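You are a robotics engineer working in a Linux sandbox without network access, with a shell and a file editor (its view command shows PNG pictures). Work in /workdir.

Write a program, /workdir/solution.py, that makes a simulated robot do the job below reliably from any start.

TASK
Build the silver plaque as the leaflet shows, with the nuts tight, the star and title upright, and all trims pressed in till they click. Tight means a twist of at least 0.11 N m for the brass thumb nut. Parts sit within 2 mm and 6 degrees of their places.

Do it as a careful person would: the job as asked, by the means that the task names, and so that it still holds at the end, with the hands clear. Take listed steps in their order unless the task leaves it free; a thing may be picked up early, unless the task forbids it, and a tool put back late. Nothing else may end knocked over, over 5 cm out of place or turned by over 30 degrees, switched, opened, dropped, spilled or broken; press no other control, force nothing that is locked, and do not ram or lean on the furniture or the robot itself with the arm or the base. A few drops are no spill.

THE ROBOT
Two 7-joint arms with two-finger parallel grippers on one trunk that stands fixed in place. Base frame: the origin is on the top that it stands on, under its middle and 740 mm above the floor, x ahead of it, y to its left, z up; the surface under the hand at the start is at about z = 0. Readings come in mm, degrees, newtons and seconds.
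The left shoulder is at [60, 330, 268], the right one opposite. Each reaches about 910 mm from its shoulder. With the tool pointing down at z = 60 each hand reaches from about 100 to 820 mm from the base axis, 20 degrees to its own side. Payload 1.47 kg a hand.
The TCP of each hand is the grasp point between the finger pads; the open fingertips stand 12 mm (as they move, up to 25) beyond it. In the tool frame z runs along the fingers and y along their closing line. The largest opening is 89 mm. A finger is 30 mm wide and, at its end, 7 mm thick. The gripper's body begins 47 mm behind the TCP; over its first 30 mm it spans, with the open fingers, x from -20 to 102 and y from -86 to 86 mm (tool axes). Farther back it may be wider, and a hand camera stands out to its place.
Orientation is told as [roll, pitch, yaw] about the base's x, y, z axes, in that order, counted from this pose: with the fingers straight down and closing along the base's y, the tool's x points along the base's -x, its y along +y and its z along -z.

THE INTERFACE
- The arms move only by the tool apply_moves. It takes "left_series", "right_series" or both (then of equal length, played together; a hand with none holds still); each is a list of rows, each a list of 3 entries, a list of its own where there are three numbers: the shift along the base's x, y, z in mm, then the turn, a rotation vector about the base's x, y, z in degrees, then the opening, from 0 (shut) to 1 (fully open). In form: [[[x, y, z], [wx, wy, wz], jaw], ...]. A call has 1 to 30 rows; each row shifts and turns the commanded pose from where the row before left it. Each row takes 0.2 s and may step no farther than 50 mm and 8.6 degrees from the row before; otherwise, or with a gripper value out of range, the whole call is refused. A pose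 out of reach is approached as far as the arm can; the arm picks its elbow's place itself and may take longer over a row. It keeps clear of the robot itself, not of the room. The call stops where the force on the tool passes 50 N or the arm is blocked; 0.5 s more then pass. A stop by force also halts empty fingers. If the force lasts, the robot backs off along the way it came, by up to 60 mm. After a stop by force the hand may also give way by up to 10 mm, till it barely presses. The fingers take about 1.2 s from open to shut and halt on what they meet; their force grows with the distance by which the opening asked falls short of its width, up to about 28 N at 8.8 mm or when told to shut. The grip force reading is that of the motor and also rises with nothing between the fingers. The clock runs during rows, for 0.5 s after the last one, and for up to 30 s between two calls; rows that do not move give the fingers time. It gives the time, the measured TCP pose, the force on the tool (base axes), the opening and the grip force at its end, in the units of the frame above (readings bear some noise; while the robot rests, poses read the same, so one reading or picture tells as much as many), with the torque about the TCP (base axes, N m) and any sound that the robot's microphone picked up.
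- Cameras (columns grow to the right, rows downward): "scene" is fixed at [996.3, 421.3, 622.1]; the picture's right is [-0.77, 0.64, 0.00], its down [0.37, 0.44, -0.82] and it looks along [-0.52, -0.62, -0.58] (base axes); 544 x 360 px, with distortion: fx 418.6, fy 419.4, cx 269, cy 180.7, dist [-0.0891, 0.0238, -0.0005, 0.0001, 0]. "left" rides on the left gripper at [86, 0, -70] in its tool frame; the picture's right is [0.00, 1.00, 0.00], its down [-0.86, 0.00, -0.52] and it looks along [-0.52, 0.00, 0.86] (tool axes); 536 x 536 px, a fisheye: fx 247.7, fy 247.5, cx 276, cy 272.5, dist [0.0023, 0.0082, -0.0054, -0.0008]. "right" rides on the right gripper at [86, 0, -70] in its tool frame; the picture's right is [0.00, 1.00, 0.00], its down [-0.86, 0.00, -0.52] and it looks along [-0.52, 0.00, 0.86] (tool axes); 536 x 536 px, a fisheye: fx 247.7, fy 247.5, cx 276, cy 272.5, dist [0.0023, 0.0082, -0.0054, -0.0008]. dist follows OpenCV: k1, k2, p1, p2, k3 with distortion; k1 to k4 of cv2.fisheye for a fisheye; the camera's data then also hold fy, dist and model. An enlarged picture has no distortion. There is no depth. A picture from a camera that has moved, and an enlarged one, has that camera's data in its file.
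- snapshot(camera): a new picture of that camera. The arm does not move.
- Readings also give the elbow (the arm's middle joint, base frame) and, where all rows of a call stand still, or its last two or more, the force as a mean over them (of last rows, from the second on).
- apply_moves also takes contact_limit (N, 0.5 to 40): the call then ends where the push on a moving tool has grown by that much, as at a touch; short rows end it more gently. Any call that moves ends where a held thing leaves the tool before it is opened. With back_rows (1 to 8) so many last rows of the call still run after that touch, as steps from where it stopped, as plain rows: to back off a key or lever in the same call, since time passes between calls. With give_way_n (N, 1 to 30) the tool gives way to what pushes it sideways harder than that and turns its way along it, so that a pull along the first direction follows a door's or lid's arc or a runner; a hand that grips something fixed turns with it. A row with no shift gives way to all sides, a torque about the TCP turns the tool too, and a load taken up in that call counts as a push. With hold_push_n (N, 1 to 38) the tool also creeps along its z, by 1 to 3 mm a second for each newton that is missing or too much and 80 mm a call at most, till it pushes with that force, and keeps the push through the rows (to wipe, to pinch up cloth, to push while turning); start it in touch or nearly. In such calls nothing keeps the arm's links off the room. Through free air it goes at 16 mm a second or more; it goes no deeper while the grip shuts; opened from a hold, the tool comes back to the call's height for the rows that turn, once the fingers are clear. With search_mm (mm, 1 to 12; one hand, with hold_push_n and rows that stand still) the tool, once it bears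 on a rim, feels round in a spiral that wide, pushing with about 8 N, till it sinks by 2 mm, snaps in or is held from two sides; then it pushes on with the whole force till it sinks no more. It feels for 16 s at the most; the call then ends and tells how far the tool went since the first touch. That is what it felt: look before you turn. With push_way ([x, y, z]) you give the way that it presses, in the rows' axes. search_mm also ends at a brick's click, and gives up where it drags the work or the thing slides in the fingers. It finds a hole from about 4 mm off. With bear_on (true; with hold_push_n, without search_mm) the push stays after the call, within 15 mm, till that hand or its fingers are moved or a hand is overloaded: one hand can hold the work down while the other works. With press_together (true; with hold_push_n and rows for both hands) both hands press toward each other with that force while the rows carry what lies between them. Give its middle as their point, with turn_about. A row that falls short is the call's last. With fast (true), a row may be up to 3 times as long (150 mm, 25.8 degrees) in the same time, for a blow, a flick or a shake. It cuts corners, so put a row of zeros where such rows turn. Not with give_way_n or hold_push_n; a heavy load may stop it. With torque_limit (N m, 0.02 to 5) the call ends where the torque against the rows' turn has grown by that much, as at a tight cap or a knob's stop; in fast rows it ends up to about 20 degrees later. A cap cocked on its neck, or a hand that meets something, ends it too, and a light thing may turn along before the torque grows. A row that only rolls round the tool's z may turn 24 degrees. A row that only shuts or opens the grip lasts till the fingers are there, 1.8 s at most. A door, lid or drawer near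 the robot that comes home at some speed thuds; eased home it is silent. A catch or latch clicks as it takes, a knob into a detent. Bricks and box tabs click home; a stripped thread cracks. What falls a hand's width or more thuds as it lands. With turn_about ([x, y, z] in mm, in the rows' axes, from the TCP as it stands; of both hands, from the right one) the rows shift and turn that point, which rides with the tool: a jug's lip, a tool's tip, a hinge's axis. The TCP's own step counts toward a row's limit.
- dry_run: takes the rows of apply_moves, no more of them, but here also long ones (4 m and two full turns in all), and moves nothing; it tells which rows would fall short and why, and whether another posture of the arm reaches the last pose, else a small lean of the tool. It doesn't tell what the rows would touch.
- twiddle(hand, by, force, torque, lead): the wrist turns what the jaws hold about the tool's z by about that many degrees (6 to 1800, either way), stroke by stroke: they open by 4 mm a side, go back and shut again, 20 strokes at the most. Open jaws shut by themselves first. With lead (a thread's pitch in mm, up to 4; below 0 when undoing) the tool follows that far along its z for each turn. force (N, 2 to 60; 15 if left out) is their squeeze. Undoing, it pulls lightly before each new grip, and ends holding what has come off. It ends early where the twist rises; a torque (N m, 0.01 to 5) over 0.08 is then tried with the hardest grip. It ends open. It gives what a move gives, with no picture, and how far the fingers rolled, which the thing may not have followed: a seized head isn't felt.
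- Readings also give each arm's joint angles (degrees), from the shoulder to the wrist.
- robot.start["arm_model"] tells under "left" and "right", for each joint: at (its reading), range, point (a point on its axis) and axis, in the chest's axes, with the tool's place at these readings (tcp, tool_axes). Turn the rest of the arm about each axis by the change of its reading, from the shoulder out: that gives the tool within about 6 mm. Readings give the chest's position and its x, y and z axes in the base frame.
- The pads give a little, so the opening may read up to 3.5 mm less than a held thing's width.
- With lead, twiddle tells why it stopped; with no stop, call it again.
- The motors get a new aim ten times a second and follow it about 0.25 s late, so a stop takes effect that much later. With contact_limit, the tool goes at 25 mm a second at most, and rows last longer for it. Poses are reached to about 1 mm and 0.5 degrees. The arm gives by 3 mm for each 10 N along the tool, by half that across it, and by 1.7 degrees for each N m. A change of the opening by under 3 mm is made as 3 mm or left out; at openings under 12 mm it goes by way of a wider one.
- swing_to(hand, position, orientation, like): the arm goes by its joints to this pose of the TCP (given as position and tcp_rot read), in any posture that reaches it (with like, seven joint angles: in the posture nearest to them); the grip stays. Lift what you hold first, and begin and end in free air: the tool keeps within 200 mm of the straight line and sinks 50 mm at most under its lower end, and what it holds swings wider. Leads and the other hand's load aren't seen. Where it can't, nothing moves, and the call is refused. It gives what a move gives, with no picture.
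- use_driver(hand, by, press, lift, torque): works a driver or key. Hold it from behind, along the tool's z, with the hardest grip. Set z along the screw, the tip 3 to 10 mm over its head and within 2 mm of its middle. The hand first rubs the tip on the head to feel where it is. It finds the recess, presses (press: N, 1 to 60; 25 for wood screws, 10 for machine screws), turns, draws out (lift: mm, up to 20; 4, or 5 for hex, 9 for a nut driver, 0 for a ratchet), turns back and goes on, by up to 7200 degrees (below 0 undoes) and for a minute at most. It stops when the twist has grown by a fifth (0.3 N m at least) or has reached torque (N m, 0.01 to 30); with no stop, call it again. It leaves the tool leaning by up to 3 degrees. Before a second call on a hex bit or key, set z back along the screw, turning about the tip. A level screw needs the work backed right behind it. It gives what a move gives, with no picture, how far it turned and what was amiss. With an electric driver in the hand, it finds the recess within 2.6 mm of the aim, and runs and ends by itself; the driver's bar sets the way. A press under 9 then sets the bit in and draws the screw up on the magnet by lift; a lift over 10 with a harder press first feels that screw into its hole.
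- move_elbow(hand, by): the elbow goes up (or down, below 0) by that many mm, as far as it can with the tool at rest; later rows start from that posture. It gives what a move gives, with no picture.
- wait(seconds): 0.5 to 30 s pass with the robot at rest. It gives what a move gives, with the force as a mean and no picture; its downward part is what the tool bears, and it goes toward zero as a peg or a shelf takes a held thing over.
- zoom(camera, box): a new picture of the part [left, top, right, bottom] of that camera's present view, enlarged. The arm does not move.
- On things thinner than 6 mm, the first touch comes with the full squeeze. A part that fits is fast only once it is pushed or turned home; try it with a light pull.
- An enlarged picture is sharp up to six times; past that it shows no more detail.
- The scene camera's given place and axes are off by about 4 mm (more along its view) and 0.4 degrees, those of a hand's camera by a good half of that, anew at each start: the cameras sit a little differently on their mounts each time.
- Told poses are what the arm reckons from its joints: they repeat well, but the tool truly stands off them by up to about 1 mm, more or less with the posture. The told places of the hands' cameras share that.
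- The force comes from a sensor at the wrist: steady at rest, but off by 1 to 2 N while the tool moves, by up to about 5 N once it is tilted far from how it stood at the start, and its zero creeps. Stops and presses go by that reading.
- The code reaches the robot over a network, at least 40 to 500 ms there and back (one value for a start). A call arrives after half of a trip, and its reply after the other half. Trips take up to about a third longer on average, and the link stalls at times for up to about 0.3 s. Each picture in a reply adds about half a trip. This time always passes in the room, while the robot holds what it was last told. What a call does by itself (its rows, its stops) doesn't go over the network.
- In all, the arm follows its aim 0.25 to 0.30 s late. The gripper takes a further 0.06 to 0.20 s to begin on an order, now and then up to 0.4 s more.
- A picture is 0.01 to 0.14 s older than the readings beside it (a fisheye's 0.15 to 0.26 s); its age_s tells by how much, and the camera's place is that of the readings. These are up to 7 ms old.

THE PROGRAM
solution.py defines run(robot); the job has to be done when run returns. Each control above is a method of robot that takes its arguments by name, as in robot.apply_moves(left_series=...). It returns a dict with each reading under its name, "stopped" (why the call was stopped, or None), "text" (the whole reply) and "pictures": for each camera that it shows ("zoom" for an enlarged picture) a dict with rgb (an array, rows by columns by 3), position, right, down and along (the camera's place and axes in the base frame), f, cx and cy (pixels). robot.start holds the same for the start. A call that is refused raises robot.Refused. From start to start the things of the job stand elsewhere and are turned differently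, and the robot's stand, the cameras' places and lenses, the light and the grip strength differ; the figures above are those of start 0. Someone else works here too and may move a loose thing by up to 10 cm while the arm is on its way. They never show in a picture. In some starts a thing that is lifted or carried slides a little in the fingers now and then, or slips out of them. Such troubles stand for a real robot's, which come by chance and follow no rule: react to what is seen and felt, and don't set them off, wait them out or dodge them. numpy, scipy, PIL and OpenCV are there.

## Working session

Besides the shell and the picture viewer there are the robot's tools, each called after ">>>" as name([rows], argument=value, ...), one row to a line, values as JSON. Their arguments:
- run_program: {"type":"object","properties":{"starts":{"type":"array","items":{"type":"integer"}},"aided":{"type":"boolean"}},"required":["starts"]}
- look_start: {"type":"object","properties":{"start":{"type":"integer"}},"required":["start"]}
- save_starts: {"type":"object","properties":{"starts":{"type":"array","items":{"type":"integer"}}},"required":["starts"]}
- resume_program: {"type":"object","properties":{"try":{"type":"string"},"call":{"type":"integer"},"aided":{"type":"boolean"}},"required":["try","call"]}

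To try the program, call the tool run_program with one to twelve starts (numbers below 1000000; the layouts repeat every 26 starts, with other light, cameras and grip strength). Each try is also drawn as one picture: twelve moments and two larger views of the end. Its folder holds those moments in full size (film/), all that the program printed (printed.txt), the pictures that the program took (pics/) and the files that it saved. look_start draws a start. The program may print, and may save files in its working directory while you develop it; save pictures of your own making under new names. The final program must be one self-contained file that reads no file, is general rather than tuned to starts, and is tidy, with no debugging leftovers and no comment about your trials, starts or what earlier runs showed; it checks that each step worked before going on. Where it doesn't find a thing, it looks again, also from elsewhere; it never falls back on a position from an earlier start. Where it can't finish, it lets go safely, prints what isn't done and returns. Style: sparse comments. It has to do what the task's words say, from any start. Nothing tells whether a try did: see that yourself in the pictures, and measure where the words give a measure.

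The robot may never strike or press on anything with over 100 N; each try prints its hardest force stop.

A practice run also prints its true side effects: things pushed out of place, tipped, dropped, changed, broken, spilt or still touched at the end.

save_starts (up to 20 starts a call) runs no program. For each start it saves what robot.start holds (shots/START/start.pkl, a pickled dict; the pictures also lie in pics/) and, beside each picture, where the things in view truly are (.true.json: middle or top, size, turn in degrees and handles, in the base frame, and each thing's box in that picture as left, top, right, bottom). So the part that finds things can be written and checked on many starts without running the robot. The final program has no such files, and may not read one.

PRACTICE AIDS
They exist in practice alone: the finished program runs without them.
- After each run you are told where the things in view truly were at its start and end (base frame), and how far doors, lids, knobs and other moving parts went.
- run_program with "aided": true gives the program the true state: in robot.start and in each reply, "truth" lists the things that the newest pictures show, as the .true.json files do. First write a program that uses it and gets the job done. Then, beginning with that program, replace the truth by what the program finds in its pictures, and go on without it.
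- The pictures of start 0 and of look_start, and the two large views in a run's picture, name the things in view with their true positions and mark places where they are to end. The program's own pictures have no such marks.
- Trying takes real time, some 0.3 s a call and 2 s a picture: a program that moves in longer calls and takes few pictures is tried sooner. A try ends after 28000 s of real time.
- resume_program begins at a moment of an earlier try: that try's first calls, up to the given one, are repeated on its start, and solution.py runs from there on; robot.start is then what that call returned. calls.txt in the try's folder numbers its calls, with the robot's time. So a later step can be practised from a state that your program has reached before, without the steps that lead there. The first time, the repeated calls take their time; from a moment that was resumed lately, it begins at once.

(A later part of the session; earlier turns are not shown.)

```bash
cd /workdir && cat src/c_parts.py; cat dev/trace.py dev/full.py; cat dev/drop4.py
```

```text
# Each part has its origin in the middle of the face that it sits on, and x toward the plaque's top end.
BOARD, SHEET, LAYER, LEDGE, POST_TOP, PIN_TOP, SHOULDER = 20.0, 5.0, 5.2, 50.5, 62.5, 51.0, 45.0
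TRAY, STRIP, CARD_REST = 6.0, 12.0, 14.0
CORNERS = [(57, 35), (57, -35), (-57, -35), (-57, 35)]
WINDOW_X, GEM_X, TITLE_X = 19.0, -24.0, -45.0


def oblong(length, width, z, bevel=0.0, x=0.0):
    a, b = length / 2, width / 2
    corners = [(a, b - bevel), (a - bevel, b), (bevel - a, b), (-a, b - bevel)] if bevel else [(a, b), (-a, b)]
    corners += [(-p, -q) for p, q in corners]
    return np.array([(x + p, q, z) for p, q in corners], float)


def ring(radius, z, sides=24, x=0.0, y=0.0):
    return np.array([radius * heading((k + 0.5) * 360 / sides) + (x, y, z) for k in range(sides)])


def rings(*sizes):
    return [ring(radius, z) for radius, z in sizes]


def star_outline(z):
    return np.array([(21.8, 10.6)[k % 2] * heading(36 * k) + UP * z for k in range(10)])


def star_solid(thickness):
    corners = star_outline(0)
    points = [np.vstack([corners[[k - 1, k, k + 1]], -0.3 * corners[k]]) for k in range(0, 10, 2)]
    return Solid([np.vstack([point, point + UP * thickness]) for point in points],
                 [corners + UP * thickness], [corners, ring(2.7, 0)[::-1]])


class Sheet:
    """A flat part.

    ways lists the bearing, width, middle and merit of each grip; bars are the pieces of its face;
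    stand is its field of the card tray, with the two rests that it lies on.
    """

    def __init__(self, name, colour, loops, period, ways, seat, bars=None):
        self.name, self.colour, self.loops, self.period, self.ways, self.seat = name, colour, loops, period, ways, seat
        self.face = Face(loops, 2.0 if period == 360 else 1.0)
        self.height = loops[0][0, 2]
        self.points, self.bars = np.vstack([loops[0], loops[0] * (1, 1, 0)]), bars or loops[:1]
        length, width = np.ptp(loops[0][:, :2], axis=0)
        self.stand = [oblong(158, 114, TRAY)] + [oblong(8, 0.4 * width + 17, CARD_REST, x=side * (0.37 * length - 3))
                                                 for side in (-1, 1)]


def card(colour, window, level):
    hole, half = oblong(window, window, SHEET, 0.0 if colour == "brown" else window / 10, WINDOW_X), window / 2
    low, high = WINDOW_X - half, WINDOW_X + half
    ways = [(0, low + 67, ((low - 67) / 2, 0), 3.0), (0, 67 - high, ((67 + high) / 2, 0), 0.0)]
    ways += [(90, 45 - half, (WINDOW_X, side * (45 + half) / 2), 0.0) for side in (-1, 1)]
    bars = [box(x, y, [SHEET]) for x, y in (((-67, low), (-45, 45)), ((high, 67), (-45, 45)),
                                            ((low, high), (-45, -half)), ((low, high), (half, 45)))]
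    return Sheet(f"{colour} card", colour, [oblong(134, 90, SHEET, 2.0), hole[::-1]], 360, ways,
                 flat(0, 0, BOARD + LAYER * level), bars)


def post(x, y, radius, low, top, rim):
    bevel = radius - rim
    return np.vstack([ring(r, z, 24, x, y) for r, z in ((radius, low), (radius, top - 1.3 * bevel),
                                                        (rim + 0.65 * bevel, top - 0.5 * bevel), (rim, top))])


def posts(*sizes):
    return Solid([post(*size) for size in sizes], [post(*size)[-24:] for size in sizes], spacing=0.5)


def corner_posts(corners, low):
    return posts(*[(x, y, 3.0, low, POST_TOP, 1.95) for x, y in corners])


MIRROR = Sheet("mirror tile", "grey", [oblong(51.7, 51.7, 4.0, 1.5), ring(6.8, 4.0, 8)[::-1]], 90,
               [(angle, 51.7, offset * heading(angle + 90)[:2], 3 - abs(offset) / 6)
                for angle in (0, 90) for offset in (0, -10, 10, -20, 20)], flat(WINDOW_X, 0, BOARD))
BROWN, BLACK, BLUE, RED, SILVER = (card(*sizes, level) for level, sizes in enumerate(
    (("brown", 54.5), ("black", 43.3), ("blue", 50.0), ("red", 56.0), ("silver", 63.0))))
SHEETS = [BROWN, MIRROR, BLACK, BLUE, RED, SILVER]
FRONT = SILVER.seat[2, 3] + SHEET

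BOARD_SOLID = Solid([np.concatenate([oblong(170 - inset, 126 - inset, z, 1.0) for inset, z in
                                     ((4, 0), (0, 2), (0, 17), (1.6, 19), (6, 20))])], spacing=2.5)
TRAY_LOOPS = [oblong(250, 220, TRAY, x=30), oblong(26, 210, STRIP)]
TRAY_FACE = Face(TRAY_LOOPS, 3.0)
POST_HEAD = np.vstack([ring(radius, SHOULDER, x=WINDOW_X) for radius in range(2, 7)])
MIDDLE_POST = posts((WINDOW_X, 0, 2.4, SHOULDER, PIN_TOP, 1.6), (WINDOW_X, 0, 4.9, 30.0, SHOULDER, 4.3))
FRONT_FACE = Face([carry(SILVER.seat, loop) for loop in SILVER.loops] + [oblong(8, 32, FRONT, x=TITLE_X)[::-1]]
                  + [ring(3.6, FRONT, 8, GEM_X, y)[::-1] for y in (-22, 0, 22)], 0.8)
BOARD_LOOPS = [oblong(170, 126, BOARD - 4)]
TITLE_BORDER, TITLE_TAB = Face([oblong(14.5, 45.6, 8)], 1.0), Face([oblong(4.6, 30, -4.8)[::-1]], 0.5)


class Kind:
    """A kind of small part.

    period is the turn after which it looks the same, 0 if it is round; hold is the height at which it is gripped;
    ways lists the bearing, width and middle of each grip; foot is the pin or tab under it.
    """

    def __init__(self, name, colour, count, solid, outline, period, hold, ways, foot=None):
        self.name, self.colour, self.count, self.solid, self.outline = name, colour, count, solid, outline
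        self.period, self.hold, self.ways, self.foot = period, hold, ways, foot
        self.points = solid.points if foot is None else np.vstack([solid.points, foot])
        self.height, self.depth = self.points[:, 2].max(), -self.points[:, 2].min()
        self.middle = UP * self.height / 2

    def covers(self, at, point):
        outline = carry(at, self.outline)[:, :2].astype(np.float32)
        return cv2.pointPolygonTest(outline, (float(point[0]), float(point[1])), True) > -3.5


def round_ways(width):
    return [(angle, width, 0.0) for angle in range(0, 360, 15)]


COLLAR_SOLID = Solid([np.vstack(rings((7.9, 0), (7.9, 8)))], [ring(7.9, 8), ring(3.4, 8)[::-1]],
                     [ring(7.9, 0), ring(3.4, 0)[::-1]])
NUT_SOLID = Solid([np.vstack(rings((8.9, 0), (8.9, 11.8), (7, 14.1), (3.5, 15.6), (0.5, 16)))], [ring(8.8, 11.9)],
                  [ring(8.9, 0), ring(3.1, 0)[::-1]])
GEM_SOLID = Solid([np.vstack(rings((6.9, 0), (6.9, 8.2), (4.1, 11)))], rings((6.9, 8.2), (4.1, 11)), [ring(6.9, 0)])
TITLE_SOLID = Solid([np.vstack([oblong(17 - inset, 47.6 - inset, z, 0.5) for inset, z in
                                ((1, 0), (0, 0.5), (0, 7.5), (1, 8))])])
COLLAR = Kind("collar", "black", 4, COLLAR_SOLID, ring(7.5, 0), 0, 5.8, round_ways(15.6))
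NUT = Kind("nut", "gold", 4, NUT_SOLID, ring(9, 0), 0, 7.0, round_ways(17.8))
RED_GEM, BLUE_GEM = (Kind(f"{colour} gem", colour, count, GEM_SOLID, ring(7, 0), 0, 5.6, round_ways(13.6),
                          np.vstack(rings((2.6, 0), (2.6, -4.5)))) for colour, count in (("red", 1), ("blue", 2)))
TITLE = Kind("title", "gold", 1, TITLE_SOLID, oblong(18, 47, 0), 180, 5.6,
             [(angle, 47.6 if angle % 180 else 17.0, 0.0) for angle in range(0, 360, 90)],
             np.vstack([oblong(6.5, 30, z) for z in (0, -4.8)]))
STAR = Kind("star", "gold", 1, star_solid(10.7), star_outline(0), 72, 7.0,
            [(angle, 39.4, -2.1 if angle % 72 else 2.1) for angle in range(0, 360, 36)])
KINDS = [TITLE, STAR, NUT, RED_GEM, BLUE_GEM, COLLAR]
GEMS = (RED_GEM, BLUE_GEM)

NUT_LEAD, NUT_BASE = POST_TOP - 2.3, FRONT + COLLAR.height
TRIMS = [(TITLE, flat(TITLE_X, 0, FRONT)), (RED_GEM, flat(GEM_X, 0, FRONT)), (BLUE_GEM, flat(GEM_X, 22, FRONT)),
         (BLUE_GEM, flat(GEM_X, -22, FRONT)), (STAR, flat(WINDOW_X, 0, SHOULDER))]


# ---- dev only ----
import pickle as _pickle, time as _time, sys as _sys, os as _os, traceback as _tb
np.set_printoptions(precision=2, suppress=True, linewidth=200)
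_T0=_time.time(); _N=[0]; _C=[0]; _KEEP=True
def p6(a): return np.r_[a[:3,3], turn_of(a[:3,:3])] if a is not None else None
def pp(a): return None if a is None else f'{a[:3,3]} tilt {tilt_of(a):.0f} yaw {yaw_of(a):.1f}'
def log(*a): print(*a, file=open('log.txt','a'), flush=True)
def _who(skip=()):
    f=_sys._getframe(2); names=[]
    while f and len(names)<3:
        n=f.f_code.co_name
        if n in ('persist','run'): break
        if not n.startswith(('<','_')) and n not in ('call','ask','picture','play','look','wrapped'): names.append(n)
        f=f.f_back
    return '<'.join(names)
_ask=Rig.ask
def _ask2(self,name,**a):
    r=_ask(self,name,**a); _C[0]+=1
    if name not in ('zoom','snapshot'):
        h='left' if 'left_series' in a or a.get('hand')=='left' else 'right'
        extra=[t[:46] if 'as much as was asked' in t or 'torque grew' in t else t[:260] for t in r['text'].split('\n') if t and not t.startswith(('left_','right_','chest','time_s','left joints','right joints'))]
        log(f'#{_C[0]} {r["time_s"]:.0f}s',h[0],_who(),len(a.get(h+'_series',())),r[h+'_position'],r[h+'_tcp_rot'],'F',r[h+'_ft_force'],'Tz',r[h+'_ft_torque'][2],'gap',r[h+'_finger_gap'],r[h+'_finger_force'],'q',[round(v) for v in r[h+'_joint angles']],extra or '')
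    return r
Rig.ask=_ask2
_look=Arm.look
def _look2(self,points=None):
    view=_look(self,points); _N[0]+=1; n=f'{_N[0]:03d}_'+_who().split('<')[0]
    cv2.imwrite(n+'.png', view.rgb[..., 2::-1].astype(np.uint8))
    _pickle.dump(dict(lens=view.lens, told=view.told, fix=view.mount.fix, white=view.mount.white, hidden=cv2.imencode('.png',view.hidden)[1], tool=view.tool), open(n+'.view','wb'))
    log('   pic',n); return view
Arm.look=_look2
_fit=fit
def fit(views,shape,guess,loose,reaches,judge=first_edge):
    at,q=_fit(views,shape,guess,loose,reaches,judge); w=_who()
    if not any(x in w for x in ('locate','tried','read_title','locate_sheet')): log('   fit',w,pp(at),'d',np.r_[at[:3,3]-guess[:3,3],turn_of(at[:3,:3]@guess[:3,:3].T)],'q %.2f'%q); _pickle.dump((_N[0],w,guess,at,q),open('fits.pkl','ab'))
    return at,q
_cal=calibrate
def calibrate(views,*a):
    at,q=_cal(views,*a); log('   calibrate',pp(at),'q %.2f'%q,p6(views[0].mount.fix)); return at,q
_loc=locate
def locate(views,kind,rough):
    at,q=_loc(views,kind,rough); log('   LOCATE',kind.name,pp(at),'q %.2f'%q,'from',rough); _pickle.dump((_N[0],kind.name,rough,at,q),open('locs.pkl','ab')); return at,q
_ls=locate_sheet
def locate_sheet(views,sheet,rough):
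    at,q=_ls(views,sheet,rough); log('   LOCSHEET',sheet.name,pp(at),'q %.2f'%q,'from',pp(rough)); _pickle.dump((_N[0],sheet.name,rough,at,q),open('locs.pkl','ab')); return at,q
_take=Job.take
def _take2(self,arm,grip,above):
    log('   TAKE',grip.kind.name,grip.goal[:3,3],'yaw %.0f'%yaw_of_tool(grip.goal),'held',grip.held[:3,3],'open',grip.opening,'score %.1f'%grip.score); return _take(self,arm,grip,above)
Job.take=_take2
_NAMES={k.name:k for k in KINDS+SHEETS}
def dump(job):
    b=job.bench
    return dict(calls=_C[0],fix=[(a.mount.fix,a.mount.white) for a in (job.left,job.right)],plaque=b.plaque,tray=b.tray,sheets={s.name:a for s,a in b.sheets.items()},laid=[s.name for s in b.laid],loose=[(p.kind.name,p.at,p.quality,p.misses) for p in b.loose],fitted=[(k.name,s) for k,s in b.fitted],stale=job.stale,stands={s.name:a for s,a in b.stands.items()})
def restore(job,d):
    b=job.bench
    for a,(f,w) in zip((job.left,job.right),d['fix']): a.mount.fix,a.mount.white=f,w
    b.plaque,b.tray=d['plaque'],d['tray']; job.left.mount.known=job.right.mount.known=True; job.stale=d['stale']; _C[0]=d['calls']
    b.sheets={_NAMES[n]:a for n,a in d['sheets'].items()}; b.laid=[_NAMES[n] for n in d['laid']]; b.fitted=[(_NAMES[n],s) for n,s in d['fitted']]
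    b.stands={_NAMES[n]:a for n,a in d.get('stands',{}).items()}
    b.loose=[Part(_NAMES[n],a,q) for n,a,q,m in d['loose']]
_persist=Job.persist; _S=[0]
def _persist2(self,name,step,*a):
    log(f'==== step {_S[0]} {name} after call {_C[0]} real {_time.time()-_T0:.0f}'); _pickle.dump(dump(self),open(f'state{_S[0]:02d}.pkl','wb')); _S[0]+=1
    def wrapped(*a):
        try: return step(*a)
        except Trouble as t: log('!!!! TROUBLE',t,[f.name for f in _tb.extract_tb(t.__traceback__)][1:]); raise
    return _persist(self,name,wrapped,*a)
Job.persist=_persist2
class Resumed:
    def __init__(s,robot):
        s.r=robot; pics={c:robot.snapshot(camera=c)['pictures'][c] for c in ('left','right')}
        s.start=dict(robot.wait(seconds=0.5)); s.start['pictures']=pics; s.start['arm_model']=_pickle.load(open('/workdir/shots/0/start.pkl','rb'))['arm_model']
    def __getattr__(s,n): return getattr(s.r,n)
def run_steps(robot,first=0,last=99,state=None):
    job=Job(Resumed(robot) if state else robot)
    if state: restore(job,_pickle.load(open(state,'rb'))); _S[0]=first; _C[0]+=3
    steps=job.steps()[first:last]
    while steps and job.persist(*steps[0]): steps.pop(0)
    _pickle.dump(dump(job),open(f'state{_S[0]:02d}.pkl','wb')); log(f'==== end after call {_C[0]} real {_time.time()-_T0:.0f}')
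    print('left:',[s[0] for s in steps],'calls',_C[0],'real',round(_time.time()-_T0)); return job
def _traced(name):
  _free=getattr(Job,name); setattr(Job,name,lambda self,part:_free2(self,part,_free,name))
for _n in ('lift_out','make_room','draw_out'): _traced(_n)
def _free2(self,part,_free,name):
    t=_time.process_time(); log('   FREE',name,part.kind.name,pp(part.at),'in plaque',carry(inverse(self.bench.plaque),part.at[:3,3])); r=_free(self,part); log('   FREED',r,'cpu %.0f'%(_time.process_time()-t)); return r
_run=run; _park=Job.park
def _park2(self,arm):
    if arm is self.left and self.bench.fitted:
        try:
            self.bench.see_plaque(arm); arm.look(carry(self.bench.plaque,around(oblong(134,90,46))))
        except Trouble: pass
    _park(self,arm)
Job.park=_park2
def run(robot):
    try: _run(robot)
    except Exception: log(_tb.format_exc()); raise
    finally: log(f'==== end after call {_C[0]} real {_time.time()-_T0:.0f}')


# ---- dev only: lets small parts go over the plaque ----
def run(robot):
    job=Job(robot); L=job.left; b=job.bench
    rng=np.random.default_rng(5+int(abs(robot.start['pictures']['scene']['position'][0])*10))
    try:
        steps=job.steps()
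        for s in steps[:14]:
            if not job.persist(*s): print('FAILED',s[0]); return
        def cycle(kind,seat,drop):
            grip=job.fetch(kind,seat)
            if not drop: job.set_down(L,0); return
            b.see_plaque(L)
            goal=max(placings(L,grip,b.plaque@seat,b.obstacles()),key=lambda o:o[0])[1]
            to=carry(b.plaque,(19+rng.uniform(-12,12),rng.uniform(-12,12),rng.uniform(70,95)))
            L.travel(shifted(goal,to-carry(goal,grip.held[:3,3])))
            L.load=None; L.grip(grip.width+5); L.play([L.row()]*3); log('   DROP',kind.name,'at',L.at[:3,3],'in plaque',carry(inverse(b.plaque),L.at[:3,3]))
            job.let_go()
        dead=set()
        for kind,seat in (TRIMS[4],TRIMS[4],TRIMS[4],TRIMS[1],TRIMS[0],TRIMS[0]):
            if kind in dead: continue
            ok=job.persist(kind.name,cycle,kind,seat,True) and job.persist(kind.name,cycle,kind,seat,False)
            print(kind.name,'recovered' if ok else 'FAILED')
            if not ok: dead.add(kind)
    except Exception: log(_tb.format_exc()); raise
    finally: log(f'==== end after call {_C[0]} real {_time.time()-_T0:.0f}')
```

```bash
cd /workdir && sed -n '419,428p' runs/039_start118/log.txt | cut -c1-220; echo ...; sed -n '467,560p' runs/039_start118/log.txt | grep -v "press<put" | cut -c1-200 | head -70
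```

```text
==== step 10 collar after call 306 real 550
#307 496s l go<travel<look_from 9 [433.5, 102.8, 135.4] [0.2, 0.1, 89.8] F [0.0, -0.2, 0.1] Tz 0.0 gap 36.4 0.0 q [58, 1, -27, 132, 1, 47, -60] 
   pic 096_look_from
   fit fit_about<fit_plaque<see_plaque [435.36  14.44   1.35] tilt 0 yaw -174.4 d [ 2.51 -0.46  1.35  0.    0.    0.85] q 0.88
   fit fit_about<fit_plaque<see_plaque [435.36  14.44   1.35] tilt 0 yaw -174.4 d [ 2.51 -0.46  1.35  0.    0.    0.85] q 0.88
#309 499s l go<travel<touch 6 [382.6, -25.6, 90.0] [0.2, 0.1, 89.8] F [-0.2, -0.1, 0.2] Tz 0.0 gap 8.8 0.0 q [69, 14, -22, 125, 8, 42, -48] 
#310 500s l feel<touch<height_on 9 [382.8, -25.4, 87.6] [0.2, 0.1, 89.8] F [-0.4, 0.1, 1.1] Tz -0.01 gap 8.8 0.3 q [68, 15, -21, 125, 8, 42, -48] ['stopped in row 4 (left hand): the force on the']
#311 502s l feel<rise<is_on 4 [382.6, -25.3, 101.4] [0.2, 0.1, 89.8] F [0.1, 0.1, 0.3] Tz -0.01 gap 8.8 0.0 q [69, 13, -22, 124, 7, 44, -48] 
#312 504s l go<travel<touch 6 [380.8, -25.7, 90.5] [-0.1, -0.2, 89.8] F [-0.2, -0.1, 0.3] Tz 0.0 gap 8.8 0.0 q [68, 14, -21, 125, 7, 42, -47] 
#313 505s l feel<touch<height_on 9 [381.3, -26.3, 86.8] [-0.1, -0.2, 89.8] F [-0.4, 0.1, 0.8] Tz -0.01 gap 8.8 0.2 q [68, 15, -20, 125, 7, 42, -47] ['stopped in row 4 (left hand): the force on the']
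...
#348 548s l grip<release<let_go 1 [380.6, -25.6, 85.1] [-0.2, -0.1, 90.1] F [0.1, -0.3, 0.3] Tz 0.0 gap 14.4 0.1 q [67, 14, -20, 126, 7, 41, -47] 
#349 549s l feel<rise<release 4 [380.3, -25.7, 99.9] [-0.2, -0.1, 90.0] F [0.1, -0.6, 0.4] Tz -0.01 gap 14.4 0.0 q [67, 13, -20, 125, 6, 43, -46] 
#350 551s l go<travel<let_go 4 [380.8, -25.7, 112.2] [0.0, 0.2, 90.1] F [-0.1, -0.1, 0.1] Tz -0.01 gap 14.4 0.0 q [67, 11, -20, 124, 6, 45, -46] 
#351 552s l go<travel<look_from 4 [434.6, 100.4, 134.8] [0.1, 0.3, 90.1] F [0.0, -0.2, 0.5] Tz -0.01 gap 14.4 0.1 q [57, 2, -26, 132, 2, 47, -60] 
   pic 098_look_from
   fit fit_about<fit_plaque<see_plaque [435.36  13.87   0.27] tilt 0 yaw -174.3 d [ 0.46 -0.07  0.27  0.    0.    0.12] q 0.89
   fit fit_about<fit_plaque<see_plaque [435.36  13.87   0.27] tilt 0 yaw -174.3 d [ 0.47 -0.07  0.27  0.    0.    0.12] q 0.89
#353 554s l go<travel<touch 6 [382.3, -27.1, 90.8] [0.0, -0.1, 90.0] F [0.1, -0.3, 0.5] Tz 0.0 gap 8.8 0.0 q [67, 14, -19, 125, 7, 42, -47] 
#354 555s l feel<touch<height_on 9 [382.5, -26.8, 87.1] [0.0, -0.1, 90.0] F [-0.5, 0.1, 0.8] Tz 0.0 gap 8.8 0.2 q [67, 15, -19, 125, 7, 42, -47] ['stopped in row 4 (left hand): the force on the']
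#355 557s l feel<rise<is_on 4 [382.3, -26.9, 101.0] [0.0, -0.1, 90.0] F [0.0, -0.5, 0.4] Tz 0.0 gap 8.8 0.2 q [67, 13, -19, 124, 6, 44, -46] 
#356 559s l go<travel<touch 6 [381.7, -26.3, 91.3] [0.0, -0.1, 90.1] F [0.2, -0.2, 0.2] Tz -0.01 gap 8.8 0.0 q [66, 14, -19, 125, 6, 42, -47] 
#357 560s l feel<touch<height_on 9 [381.7, -26.4, 86.4] [0.0, -0.1, 90.0] F [-0.5, -0.1, 0.6] Tz 0.0 gap 8.8 0.4 q [66, 14, -18, 125, 7, 42, -47] ['stopped in row 5 (left hand): the force on the']
#368 573s l feel<rise<put_collar 4 [379.8, -26.6, 84.2] [0.0, 0.0, 90.1] F [0.2, -0.4, 0.5] Tz -0.01 gap 8.8 0.1 q [66, 14, -18, 125, 7, 41, -47] 
!!!! TROUBLE the collar is 7.8 mm off its height ['put_collar']
#369 574s l grip<release<let_go 1 [380.5, -25.6, 84.0] [0.0, 0.0, 90.1] F [0.0, -0.3, 0.4] Tz -0.01 gap 13.7 0.1 q [66, 14, -18, 126, 7, 41, -47] 
#370 576s l feel<rise<release 4 [380.2, -26.3, 97.9] [-0.1, 0.0, 90.1] F [0.1, -0.4, 0.6] Tz -0.01 gap 13.7 0.0 q [66, 13, -18, 125, 6, 43, -46] 
#371 577s l go<travel<let_go 4 [380.1, -26.3, 111.2] [0.0, 0.0, 90.0] F [0.0, -0.3, 0.6] Tz 0.0 gap 13.7 0.0 q [66, 11, -18, 124, 5, 45, -45] 
#372 579s l go<travel<look_from 4 [434.4, 100.5, 134.8] [0.0, 0.0, 90.1] F [0.3, -0.8, 0.0] Tz 0.0 gap 13.7 0.0 q [56, 2, -24, 132, 1, 47, -59] 
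   pic 099_look_from
   fit fit_about<fit_plaque<see_plaque [434.84  13.76   0.06] tilt 0 yaw -174.2 d [-0.52 -0.11  0.06  0.    0.    0.07] q 0.90
   fit fit_about<fit_plaque<see_plaque [434.84  13.76   0.06] tilt 0 yaw -174.2 d [-0.52 -0.11  0.06  0.    0.    0.07] q 0.90
#374 580s l go<travel<touch 6 [381.3, -26.7, 90.7] [0.0, 0.0, 90.1] F [0.2, -0.5, 0.4] Tz 0.0 gap 9.2 0.1 q [66, 14, -19, 125, 7, 42, -47] 
#375 583s l feel<touch<height_on 9 [381.3, -27.1, 74.5] [0.0, 0.0, 90.0] F [0.2, -0.6, 0.2] Tz 0.0 gap 9.2 0.2 q [66, 16, -18, 125, 8, 40, -47] 
#376 584s l feel<rise<is_on 4 [381.2, -27.0, 87.8] [0.0, 0.0, 90.1] F [0.0, -0.1, 0.0] Tz -0.01 gap 9.2 0.0 q [66, 14, -18, 125, 7, 42, -47] 
#377 588s l go<travel<look_from 14 [399.8, 144.0, 229.2] [0.2, 0.1, -180.0] F [0.3, -0.5, 0.3] Tz 0.0 gap 35.3 0.2 q [55, -17, -24, 133, -8, 63, 35] 
   pic 100_look_from
#379 590s l go<travel<look_from 5 [560.2, 143.8, 229.4] [0.1, 0.0, 179.9] F [0.1, -0.4, 0.3] Tz 0.0 gap 35.3 0.0 q [48, 14, -30, 102, 8, 66, 15] 
   pic 101_look_from
#381 592s l go<travel<look_from 5 [560.1, 324.2, 229.7] [0.2, 0.1, 180.0] F [0.2, -0.3, 0.3] Tz 0.0 gap 35.3 0.1 q [36, 7, -37, 110, 5, 64, -3] 
   pic 102_look_from
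#383 594s l go<travel<look_from 5 [399.8, 324.1, 229.7] [-0.1, 0.1, 179.9] F [0.0, -0.4, 0.2] Tz 0.0 gap 35.3 0.1 q [36, -30, -31, 141, -16, 66, 16] 
   pic 103_look_from
   fit survey<refresh<fetch [452.16 234.41   0.  ] tilt 0 yaw 0.1 d [0.08 0.24 0.   0.   0.   0.17] q 0.46
#385 609s l go<travel<confirm 8 [555.3, 305.9, 77.6] [0.1, -0.2, 149.8] F [0.4, -0.2, 0.4] Tz 0.0 gap 24.5 0.0 q [38, 21, -36, 121, 18, 43, -40] 
   pic 104_confirm
   fit confirm<pick<fetch [554.11 306.06   6.  ] tilt 0 yaw 0.0 d [-0.58  0.07  0.    0.    0.    0.  ] q 0.76
   TAKE collar [554.7  305.99  32.76] yaw 150 held [ 0.    0.   26.76] open 24.6 score 12.4
#387 610s l go<close_on<take 4 [554.1, 306.2, 43.0] [0.1, -0.2, 149.8] F [0.3, -0.3, 0.7] Tz 0.0 gap 24.5 0.0 q [37, 26, -35, 122, 23, 39, -44] 
#388 611s l settle<close_on<take 3 [555.1, 305.7, 44.0] [0.1, 0.0, 150.5] F [0.2, -0.5, 0.6] Tz 0.0 gap 24.5 0.1 q [37, 26, -35, 122, 23, 39, -43] 
#389 613s l feel<close_on<take 5 [555.3, 305.4, 33.2] [0.1, 0.0, 150.5] F [0.5, -0.3, 0.5] Tz 0.0 gap 24.5 0.1 q [36, 27, -34, 122, 25, 38, -44] 
#390 615s l grip<close_on<take 1 [555.3, 305.4, 33.0] [0.1, 0.0, 150.0] F [0.2, -0.2, 0.6] Tz 0.0 gap 16.0 23.2 q [36, 27, -34, 122, 25, 38, -44] 
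#391 616s l feel<rise<take 4 [555.4, 306.0, 47.5] [0.1, 0.0, 150.0] F [0.4, -0.6, 0.3] Tz 0.0 gap 16.0 23.2 q [37, 25, -35, 122, 23, 39, -43] 
#392 619s l go<travel<look_from 12 [434.7, 99.4, 135.5] [0.1, 0.0, 90.2] F [0.4, -0.3, 0.5] Tz 0.0 gap 16.0 23.4 q [54, 2, -23, 131, 1, 47, -59] 
   pic 105_look_from
   fit fit_about<fit_plaque<see_plaque [435.67  13.93   0.76] tilt 0 yaw -174.2 d [0.84 0.17 0.76 0.   0.   0.09] q 0.88
   fit fit_about<fit_plaque<see_plaque [435.68  13.93   0.76] tilt 0 yaw -174.2 d [0.84 0.17 0.76 0.   0.   0.09] q 0.88
#394 622s l go<travel<bring 6 [382.6, -28.0, 109.4] [0.0, -0.1, 90.2] F [0.4, -0.6, 0.4] Tz 0.0 gap 16.0 23.7 q [66, 12, -19, 124, 6, 45, -46] 
   pic 106_check_held
   fit check_held<bring<put_collar [-2.18 -0.44 27.  ] tilt 180 yaw 0.0 d [-1.37 -0.44  0.    0.    0.    0.  ] q 0.84
   fit check_held<bring<put_collar [ 0.54 -0.5  21.32] tilt 143 yaw -150.0 d [  1.36  -0.5   -5.68  -0.   -36.89  -0.  ] q 0.70
   pic 107_sight
   fit surest<sight<bring [435.99  13.47   0.  ] tilt 0 yaw -174.2 d [ 0.32 -0.46  0.    0.    0.    0.  ] q 0.41
   fit surest<sight<bring [436.02  13.34   0.  ] tilt 0 yaw -174.2 d [ 0.34 -0.59  0.    0.    0.    0.  ] q 0.40
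#397 624s l go<insert<bring 5 [382.4, -29.4, 92.9] [-0.3, 0.2, 89.8] F [0.3, -0.4, 0.3] Tz 0.0 gap 16.0 23.8 q [66, 14, -18, 125, 6, 42, -47] 
#398 625s l settle<insert<bring 3 [383.1, -29.5, 91.9] [0.0, 0.0, 89.8] F [0.0, -0.4, 0.3] Tz 0.0 gap 16.0 23.3 q [66, 14, -18, 124, 6, 42, -47] 
#399 626s l settle<insert<bring 3 [382.2, -28.8, 92.0] [-0.1, 0.1, 90.1] F [0.4, -0.2, 0.3] Tz 0.0 gap 16.0 23.8 q [66, 14, -18, 124, 6, 42, -46] 
#400 627s l settle<insert<bring 3 [382.8, -29.6, 92.4] [0.0, 0.0, 89.7] F [0.3, -0.4, 0.4] Tz 0.0 gap 16.0 23.4 q [66, 14, -18, 124, 6, 42, -47] 
#401 629s l feel<insert<bring 8 [382.7, -29.6, 89.7] [0.0, 0.0, 89.8] F [0.4, -0.4, 1.0] Tz 0.01 gap 16.0 23.4 q [66, 15, -18, 124, 7, 42, -47] ['stopped in row 5 (left hand): the force on the']
#402 630s l press<insert<bring 3 [383.5, -30.4, 89.8] [0.0, 0.1, 89.8] F [0.0, 0.5, 6.0] Tz 0.0 gap 16.0 23.5 q [65, 15, -18, 124, 7, 42, -47] 
#403 631s l press<insert<bring 3 [383.5, -30.5, 89.8] [0.0, 0.1, 89.8] F [-0.6, 1.3, 7.9] Tz 0.0 gap 16.0 23.3 q [65, 15, -18, 124, 7, 42, -47] 
#404 632s l press<insert<bring 3 [383.6, -30.6, 89.8] [0.0, 0.1, 89.8] F [-0.6, 0.9, 7.9] Tz 0.0 gap 16.0 23.6 q [65, 15, -18, 124, 7, 42, -47] 
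#405 634s l press<insert<bring 3 [383.6, -30.7, 89.8] [-0.1, 0.2, 89.8] F [0.2, 1.1, 9.0] Tz 0.0 gap 16.0 23.1 q [65, 15, -18, 124, 7, 42, -47] 
#406 635s l ease<press<insert 2 [383.5, -30.5, 89.8] [-0.1, 0.3, 89.7] F [0.7, -1.7, 4.8] Tz 0.01 gap 16.0 23.1 q [65, 14, -18, 124, 7, 42, -47] 
#407 636s l ease<press<insert 2 [382.8, -29.9, 89.6] [-0.1, 0.2, 89.8] F [1.0, -0.8, 3.4] Tz 0.0 gap 16.0 23.2 q [65, 14, -18, 124, 7, 42, -47] 
#408 637s l ease<press<insert 2 [382.5, -29.1, 89.8] [0.0, 0.1, 89.8] F [0.3, -1.0, 2.9] Tz 0.01 gap 16.0 23.7 q [65, 14, -18, 124, 7, 42, -47] 
#409 643s l search<insert<bring 3 [379.0, -24.9, 77.2] [0.5, -0.4, 89.8] F [-0.5, 1.6, 1.1] Tz 0.01 gap 16.0 23.5 q [64, 15, -17, 125, 7, 41, -47] ['the left tool went since the first touch: [-3.7, 4.
#410 644s l ease<search<insert 2 [379.2, -25.4, 77.4] [0.2, -0.4, 89.8] F [0.2, -0.2, 0.2] Tz 0.01 gap 16.0 23.0 q [65, 15, -17, 126, 6, 40, -47] 
#411 645s l ease<search<insert 2 [379.2, -25.2, 76.4] [0.2, -0.4, 89.8] F [0.3, -0.3, 0.2] Tz 0.0 gap 16.0 23.5 q [65, 15, -17, 126, 7, 40, -47] 
#412 646s l ease<search<insert 2 [379.1, -25.1, 75.3] [0.2, -0.4, 89.8] F [0.4, -0.2, 0.2] Tz 0.0 gap 16.0 23.4 q [65, 16, -17, 126, 7, 40, -47] 
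#413 647s l ease<search<insert 2 [379.1, -25.3, 74.1] [0.2, -0.4, 89.8] F [0.5, -0.1, 0.4] Tz 0.0 gap 16.0 23.6 q [64, 16, -17, 126, 7, 40, -47] 
```

```bash
cd /workdir && for r in runs/039_start11* runs/038_start1*; do echo $r $(grep calibrate $r/log.txt | grep -v "^#" | sed 's/.*q /q /' | tr '\n' ' '); done; sed -n '1,32p' runs/039_start118/log.txt | grep -v "^#" | cut -c1-170
```

```text
runs/039_start112 q 0.99 q 0.99 q 0.98 q 0.91 [ 1.01 -0.89 4.78 0.05 -0.2 0.12] q 0.98 q 0.98 q 0.96 q 0.90 [-1.89 -0.83 0.02 -0.02 0.18 0.15]
runs/039_start113 q 0.97 q 0.97 q 0.97 q 0.87 [ 1.48 -0.24 -1.66 0.2 0.11 0.44] q 0.99 q 0.99 q 0.97 q 0.92 [ 1.42 -0.9 -0.45 -0.05 0.16 -0.2 ]
runs/039_start114 q 0.98 q 0.98 q 0.97 q 0.81 [-0.61 2.5 3.43 0.39 0.26 0.08] q 0.98 q 0.98 q 0.96 q 0.92 [ 0.84 0.29 -5.21 0.12 0.02 -0.11]
runs/039_start115 q 0.98 q 0.98 q 0.98 q 0.88 [ 0.63 0.62 -0.53 -0.02 -0.17 0.02] q 0.98 q 0.98 q 0.95 q 0.88 [ 0.31 -0.18 1.96 0.1 -0.2 0.02]
runs/039_start116 q 0.70 q 0.98 q 0.98 q 0.90 [ 0.16 1.84 -2.71 0.24 0.12 0.37] q 0.97 q 0.97 q 0.96 q 0.93 [ 1.24 -0.66 4.59 0.07 0.35 0.14]
runs/039_start117 q 0.99 q 0.99 q 0.98 q 0.86 [ 2.35 0.93 6.16 0.2 -0.16 0.28] q 0.98 q 0.98 q 0.97 q 0.89 [-0.75 -0.65 -3.63 0.23 -0.09 0.06]
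runs/039_start118 q 0.97 q 0.97 q 0.96 q 0.78 [-4.1 1.38 -0.9 0.59 0.61 -0.2 ] q 0.98 q 0.98 q 0.95 q 0.89 [ 1.21 -0.28 0.82 -0.09 0.25 -0.03]
runs/039_start119 q 0.67 q 0.98 q 0.98 q 0.86 [ 1.59 -0.61 1.01 0.14 0.26 0.2 ] q 0.98 q 0.98 q 0.96 q 0.92 [ 2.22 1.29 0.35 -0.1 -0.01 0.12]
runs/038_start100 q 0.97 q 0.97 q 0.96 q 0.88 [ 0.44 -0.49 1.3 -0.12 0.13 -0.07] q 0.98 q 0.98 q 0.95 q 0.83 [-0.32 1.21 -4.54 -0.13 0.21 -0.22]
runs/038_start101 q 0.98 q 0.98 q 0.97 q 0.96 [-2.48 0.34 -2.42 0. 0.2 -0.05] q 0.99 q 0.99 q 0.97 q 0.93 [ 2.66 0.66 3.89 0.07 0.15 -0.27]
runs/038_start102 q 0.99 q 0.99 q 0.97 q 0.94 [-0.97 0.91 5.83 0.1 0.14 -0.01] q 0.98 q 0.98 q 0.96 q 0.91 [-0.19 0.73 -3.13 0.21 0.01 0.35]
runs/038_start103 q 0.98 q 0.98 q 0.96 q 0.84 [ 0.55 3.71 0.64 -0.11 -0.2 0.16] q 0.99 q 0.99 q 0.98 q 0.89 [ 1.49 1.71 -2.04 -0.13 0.03 0.13]
runs/038_start104 q 0.98 q 0.98 q 0.97 q 0.96 [-0.69 1.51 4.1 0.09 0.16 0.05] q 0.99 q 0.99 q 0.97 q 0.93 [-1.64 -0.71 0.51 -0.11 0.14 -0.04]
runs/038_start105 q 0.99 q 0.99 q 0.98 q 0.96 [-0.66 -2.41 3.68 -0.04 -0.09 -0.1 ] q 0.99 q 0.99 q 0.98 q 0.93 [-0.41 -0.97 1.93 -0.07 0. -0.2 ]
runs/038_start106 q 0.99 q 0.99 q 0.97 q 0.84 [ 0.15 -2.44 1.51 -0.16 0.19 -0.11] q 0.99 q 0.99 q 0.96 q 0.86 [-0.07 -0.33 0.44 0.01 -0.1 0.06]
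runs/038_start107 q 0.99 q 0.99 q 0.98 q 0.88 [ 0.76 -0.21 -1.28 -0.17 0.06 -0.12] q 0.99 q 0.99 q 0.97 q 0.89 [ 1.74 1.77 5.77 0. -0.03 0.28]
runs/038_start108 q 0.46 q 0.99 q 0.97 q 0.86 [ 3.21 -1.44 2.76 0.3 -0.35 0.04] q 0.98 q 0.98 q 0.96 q 0.91 [-0.75 2.18 6.68 -0.09 -0.07 0.28]
runs/038_start109 q 0.98 q 0.98 q 0.98 q 0.94 [ 0.18 -1.41 -1.9 -0.09 -0.15 -0.01] q 0.99 q 0.99 q 0.97 q 0.86 [-0.21 1.82 3.31 0.03 -0.25 0.02]
runs/038_start110 q 0.98 q 0.98 q 0.97 q 0.84 [-1.78 0.09 2.38 0.28 -0.19 0.07] q 0.98 q 0.98 q 0.96 q 0.91 [-0.33 0.23 1.78 0.18 -0.18 0.21]
runs/038_start111 q 0.98 q 0.98 q 0.96 q 0.86 [-1.45 2.05 -1.92 0.09 -0.14 0.23] q 0.97 q 0.97 q 0.95 q 0.88 [-1.29 2.21 3.67 -0.11 -0.22 -0.02]
==== step 0 finding the parts after call 0 real 0
   pic 001_look_from
   pic 002_overviews
   pic 003_look_from
   fit fit_about<resting<calibrate [ 389.85 -139.67   13.93] tilt 0 yaw -179.9 d [ 1.85  2.83 -0.07  0.    0.    0.11] q 0.97
   fit fit_about<resting<calibrate [ 389.85 -139.67   13.93] tilt 0 yaw -179.9 d [ 1.85  2.83 -0.07  0.    0.    0.11] q 0.97
   fit side_shown<resting<calibrate [ 389.75 -139.69   13.93] tilt 0 yaw -179.9 d [-0.1  -0.02  0.    0.    0.    0.  ] q 0.96
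   pic 004_look_from
   pic 005_look_from
   pic 006_look_from
   pic 007_look_from
   pic 008_look_from
   calibrate [ 391.6  -140.89   14.  ] tilt 0 yaw -179.5 q 0.78 [-4.1   1.38 -0.9   0.59  0.61 -0.2 ]
   pic 009_overviews
   pic 010_look_from
   pic 011_look_from
   pic 012_look_from
   fit fit_about<fit_plaque<see_plaque [435.11  14.3    0.6 ] tilt 0 yaw 5.5 d [-0.89  1.16  0.6   0.    0.   -0.45] q 0.89
   fit fit_about<fit_plaque<see_plaque [435.11  14.3    0.6 ] tilt 0 yaw 5.5 d [-0.89  1.16  0.6   0.    0.   -0.45] q 0.89
```

```bash
cd /workdir && cat src/b_vision.py
```

```text
class Mount:
    """How far a camera sits off its told place, in the camera's own frame."""

    def __init__(self):
        self.fix = np.eye(4)
        self.white = np.ones(3, np.float32)
        self.known = False


class View:
    def __init__(self, picture, mount):
        self.rgb = np.asarray(picture["rgb"], np.float32)
        self.lens = {key: picture.get(key) for key in ("f", "fy", "cx", "cy", "dist", "model")}
        axes = np.column_stack([picture[key] for key in ("right", "down", "along")])
        self.told = pose(picture["position"], Rotation.from_matrix(axes).as_matrix())
        self.mount = mount
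        self.hidden = self.tool = None
        self.blurs = {}

    @property
    def pose(self):
        return self.told @ self.mount.fix

    @property
    def place(self):
        return self.pose[:3, 3]

    def within(self, frame):
        """The same view, with that frame in place of the base's."""
        out = copy.copy(self)
        out.told = inverse(frame) @ self.told
        return out

    def riding(self):
        return self.within(self.tool)

    def project(self, points, camera=None):
        return through_lens(self.lens, carry(inverse(self.pose if camera is None else camera), points))

    def scale(self, points):
        """Pixels per mm at these points."""
        seen = carry(inverse(self.pose), points)
        depth = norm(seen) if self.lens["model"] == "fisheye" else seen[..., 2]
        return self.lens["f"] / np.maximum(depth, 1.0)

    def sample(self, pixels, image=None):
        grid = pixels.astype(np.float32).reshape(len(pixels), -1, 2)
        image = self.rgb if image is None else image
        out = cv2.remap(image, grid[..., 0], grid[..., 1], cv2.INTER_LINEAR, borderMode=cv2.BORDER_REPLICATE)
        return out.reshape(pixels.shape[:-1] + image.shape[2:])

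    def blurred(self, radius):
        radius = max(0.7, round(2 * radius) / 2)
        if radius not in self.blurs:
            self.blurs[radius] = cv2.GaussianBlur(self.rgb, (0, 0), radius)
        return self.blurs[radius]

    def hide(self, boxes):
        """Marks what lies behind these convex bodies as not seen."""
        if self.hidden is None:
            self.hidden = np.zeros(self.rgb.shape[:2], np.uint8)
        for corners in boxes:
            points = np.concatenate([(corners + k * (corners[:, None] - corners)).reshape(-1, 3) for k in (0.25, 0.5)])
            ahead = carry(inverse(self.pose), points)[:, 2] > 8
            if ahead.any():
                rim = cv2.convexHull(self.project(points[ahead]).clip(-1e4, 1e4).round().astype(np.int32))
                cv2.fillConvexPoly(self.hidden, rim, 255)

    def shows(self, pixels, margin=2):
        rows, columns = self.rgb.shape[:2]
        inside = (pixels >= margin).all(-1) & (pixels <= (columns - 1 - margin, rows - 1 - margin)).all(-1)
        if self.hidden is not None:
            inside &= self.sample(pixels, self.hidden) == 0
        return inside


def through_lens(lens, seen):
    f, k = np.array([lens["f"], lens["fy"] or lens["f"]]), lens["dist"]
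    centre = np.array([lens["cx"], lens["cy"]])
    if lens["model"] == "fisheye":
        radius = np.maximum(norm(seen[..., :2]), 1e-9)
        angle = np.arctan2(radius, seen[..., 2])
        bent = angle * np.polyval([k[3], k[2], k[1], k[0], 1], angle ** 2)
        return centre + f * seen[..., :2] * (bent / radius)[..., None]
    plane = seen[..., :2] / np.maximum(seen[..., 2:], 1e-3)
    if k is not None:
        plane = plane * np.polyval([k[4], k[1], k[0], 1], np.minimum((plane ** 2).sum(-1), 1.5))[..., None]
    return centre + f * plane


def zoom_box(lens, seen):
    """The box of a fisheye's picture whose undistorted enlargement takes in these points."""
    plane = np.clip(seen[:, :2] / np.maximum(seen[:, 2:], 1), (-1.0, -1.75), (1.0, 0.25))
    half = max(np.ptp(plane, axis=0).max() / 2, 0.19)
    centre = np.clip((plane.min(0) + plane.max(0)) / 2, (half - 1, half - 1.75), 1 - half)
    corners = through_lens(lens, box(*(centre[:, None] + (-half, half)), [1])).reshape(2, 2, 2)
    sides = corners[0, :, 0].max(), corners[:, 0, 1].max(), corners[1, :, 0].min(), corners[:, 1, 1].min()
    return [int(np.clip(round(side), 0, 535)) for side in sides]


def along_loop(corners, spacing, margin=0.0):
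    """Points and unit tangents spread evenly round a closed polygon."""
    sides = np.roll(corners, -1, 0) - corners
    lengths = norm(sides)
    ends = np.cumsum(lengths)
    count = max(8, int(ends[-1] / spacing))
    run = (np.arange(count) + 0.5) * ends[-1] / count
    side = np.searchsorted(ends, run)
    left = ends[side] - run
    tangents = sides[side] / lengths[side, None]
    points = corners[side] + tangents * (lengths[side] - left)[:, None]
    keep = np.minimum(left, lengths[side] - left) >= np.minimum(margin, 0.3 * lengths[side])
    return points[keep], tangents[keep]


class Face:
    """A flat top face, given by loops that have the face on their left."""

    def __init__(self, loops, spacing=2.0):
        found = [along_loop(np.asarray(loop, float), spacing, 1.0) for loop in loops]
        self.points, self.tangents = (np.concatenate(part) for part in zip(*found))

    def contour(self, eye):
        return self.points, self.tangents


class Solid:
    """A union of convex pieces, each given by points, with level loops that show from above or from below."""

    def __init__(self, pieces, above=(), below=(), spacing=0.8):
        self.pieces, self.spacing = [np.asarray(piece, float) for piece in pieces], spacing
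        self.points = np.concatenate(self.pieces)
        self.rims = [(side, along_loop(loop[::side], spacing)) for side, loops in ((1, above), (-1, below))
                     for loop in loops]

    def contour(self, eye):
        sight = self.points.mean(0) - eye
        sight /= norm(sight)
        right = np.cross(sight, np.eye(3)[np.argmin(abs(sight))])
        right /= norm(right)
        axes = np.column_stack([right, np.cross(right, sight), sight])

        def plane(points):
            seen = (points - eye) @ axes
            return (100 * seen[:, :2] / seen[:, 2:]).astype(np.float32)

        loops = [piece[cv2.convexHull(plane(piece), returnPoints=False)[:, 0]] for piece in self.pieces]
        hulls = [plane(loop) for loop in loops]
        found = [rim for side, rim in self.rims if side * (eye[2] - rim[0][0, 2]) > 0.25 * norm(eye)]
        for loop in loops:
            points, tangents = along_loop(loop, self.spacing)
            keep, seen = np.ones(len(points), bool), plane(points)
            for other, hull in zip(loops, hulls):
                if other is not loop:
                    side, to = np.roll(hull, -1, 0) - hull, seen[:, None] - hull
                    keep &= (side[:, 0] * to[..., 1] - side[:, 1] * to[..., 0] < -0.05 * norm(side)).any(1)
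            found.append((points[keep], tangents[keep]))
        return tuple(np.concatenate(part) for part in zip(*found))


def first_edge(profile, steps):
    """Favours the first change of colour on the way out of a matt face."""
    change = norm(np.gradient(profile, axis=1))
    strayed = np.maximum.accumulate(norm(profile - profile[:, :2].mean(1, keepdims=True)), 1)
    before = np.pad(strayed, ((0, 0), (5, 0)))[:, :-5]
    return change, change * np.exp(-(before / 45) ** 2)


def any_edge(profile, steps):
    """Favours the nearest clear edge, however strong the others are."""
    change = norm(np.gradient(profile, axis=1)) * 150 / (profile.mean(-1) + 40)
    return change, np.minimum(change, 6 + change / 8)


class Edges:
    """The edges that one view shows near a shape's contour."""

    def __init__(self, view, shape, at, reach, judge):
        self.view = view
        points, tangents = shape.contour(carry(inverse(at), view.place))
        pixels = view.project(carry(at, points))
        along = view.project(carry(at, points + 0.1 * tangents)) - pixels
        along /= np.maximum(norm(along), 1e-9)[:, None]
        outward = along[:, ::-1] * (-1, 1)
        scale = view.scale(carry(at, points))
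        span = max(reach * np.median(scale), 4.0)
        steps = np.linspace(-span, span, 2 * min(int(span / 0.7), 20) + 1)
        lines = pixels[:, None] + steps[:, None] * outward[:, None]
        width = min(0.25 * shape_spacing(points) * np.median(scale), 3.0)
        blurred = view.blurred(0.6 * (steps[1] - steps[0]))
        profile = sum(view.sample(lines + k * width * along[:, None], blurred) for k in (-1, 0, 1)) / 3
        change, liking = judge(profile, steps)
        peak = (change[:, 1:-1] >= change[:, :-2]) & (change[:, 1:-1] >= change[:, 2:])
        liking = liking[:, 1:-1] * peak * np.exp(-0.7 * (steps[1:-1] / span) ** 2)
        best, rows = liking.argmax(1) + 1, np.arange(len(points))
        low, top, high = (change[rows, best + k] for k in (-1, 0, 1))
        offset = steps[best] + (steps[1] - steps[0]) * 0.5 * (high - low) / np.maximum(2 * top - low - high, 1e-6)
        offset = np.clip(offset, -span, span)
        keep = view.shows(lines[:, [0, -1]]).all(1)
        self.share_shown = keep.mean()
        self.points, self.outward, self.scale = points[keep], outward[keep], scale[keep]
        self.found = (pixels + offset[:, None] * outward)[keep]
        self.weight = np.clip(liking.max(1) / 6, 0, 1)[keep]

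    def miss(self, at, fix=None):
        camera = None if fix is None else self.view.told @ fix
        return ((self.view.project(carry(at, self.points), camera) - self.found) * self.outward).sum(1) / self.scale


def shape_spacing(points):
    return np.median(norm(np.diff(points, axis=0)))


def nudged(a, step, middle=np.zeros(3)):
    axes = turn(step[3:]) @ a[:3, :3]
    return pose(carry(a, middle) + step[:3] - axes @ middle, axes)


def descend(misses, weight, step, loose, width):
    """Robust least squares on a step that is held near zero by the spreads in loose."""
    loose, step = np.asarray(loose, float), step.copy()
    free = np.flatnonzero(loose)
    for _ in range(4):
        miss = misses(step)
        slope = np.column_stack([(misses(step + 0.01 * np.eye(len(step))[k]) - miss) / 0.01 for k in free])
        trust = weight / (1 + (miss / width) ** 2) ** 2 / 0.5 ** 2
        system = slope.T @ (slope * trust[:, None]) + np.diag(loose[free] ** -2)
        step[free] -= np.linalg.solve(system, slope.T @ (trust * miss) + step[free] / loose[free] ** 2)
    return step


def fit(views, shape, guess, loose, reaches, judge=first_edge):
    """The pose near guess that lays the shape on the views' edges, and the share of it that agrees."""
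    step, middle = np.zeros(6), UP * shape.points[:, 2].mean()
    for reach in reaches:
        edges = [Edges(view, shape, nudged(guess, step, middle), reach, judge) for view in views]
        weight = np.concatenate([e.weight for e in edges])

        def misses(trial):
            at = nudged(guess, trial, middle)
            return np.concatenate([e.miss(at) for e in edges])

        if len(weight) < 12:
            return guess, 0.0
        step = descend(misses, weight, step, loose, 0.5 * reach)
    return nudged(guess, step, middle), float(np.mean(weight * np.exp(-(misses(step) / 0.5) ** 2)))


def surest(fits):
    return max(fits, key=lambda found: found[1])


def fit_about(view, shape, rough, step, loose, all_reaches, judge=first_edge):
    """Two opposite edges alone make a fair fit, so anything less than a good one is tried from the sides too."""
    best = rough, 0.0
    for x, y in ((0, 0), (step, 0), (-step, 0), (0, step), (0, -step)):
        if best[1] < 0.7:
            best = surest([best] + [fit([view], shape, rough @ flat(x, y, 0), loose, reaches, judge)
                                    for reaches in all_reaches])
    return best


def calibrate(views, shape, guess, loose, reaches, judge=first_edge):
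    """Fits the shape and the camera's mount together; the views must differ by rolls of the wrist."""
    mount = views[0].mount
    step, first = np.zeros(12), mount.fix
    for reach in reaches:
        edges = [Edges(view, shape, nudged(guess, step[:6]), reach, judge) for view in views]
        weight = np.concatenate([e.weight for e in edges])

        def misses(trial):
            at, fix = nudged(guess, trial[:6]), nudged(first, trial[6:])
            return np.concatenate([e.miss(at, fix) for e in edges])

        step = descend(misses, weight, step, (*loose, 2, 2, 3, 0.3, 0.3, 0.3), 0.5 * reach)
        mount.fix = nudged(first, step[6:])
    return nudged(guess, step[:6]), float(np.mean(weight * np.exp(-(misses(step) / 0.5) ** 2)))
```

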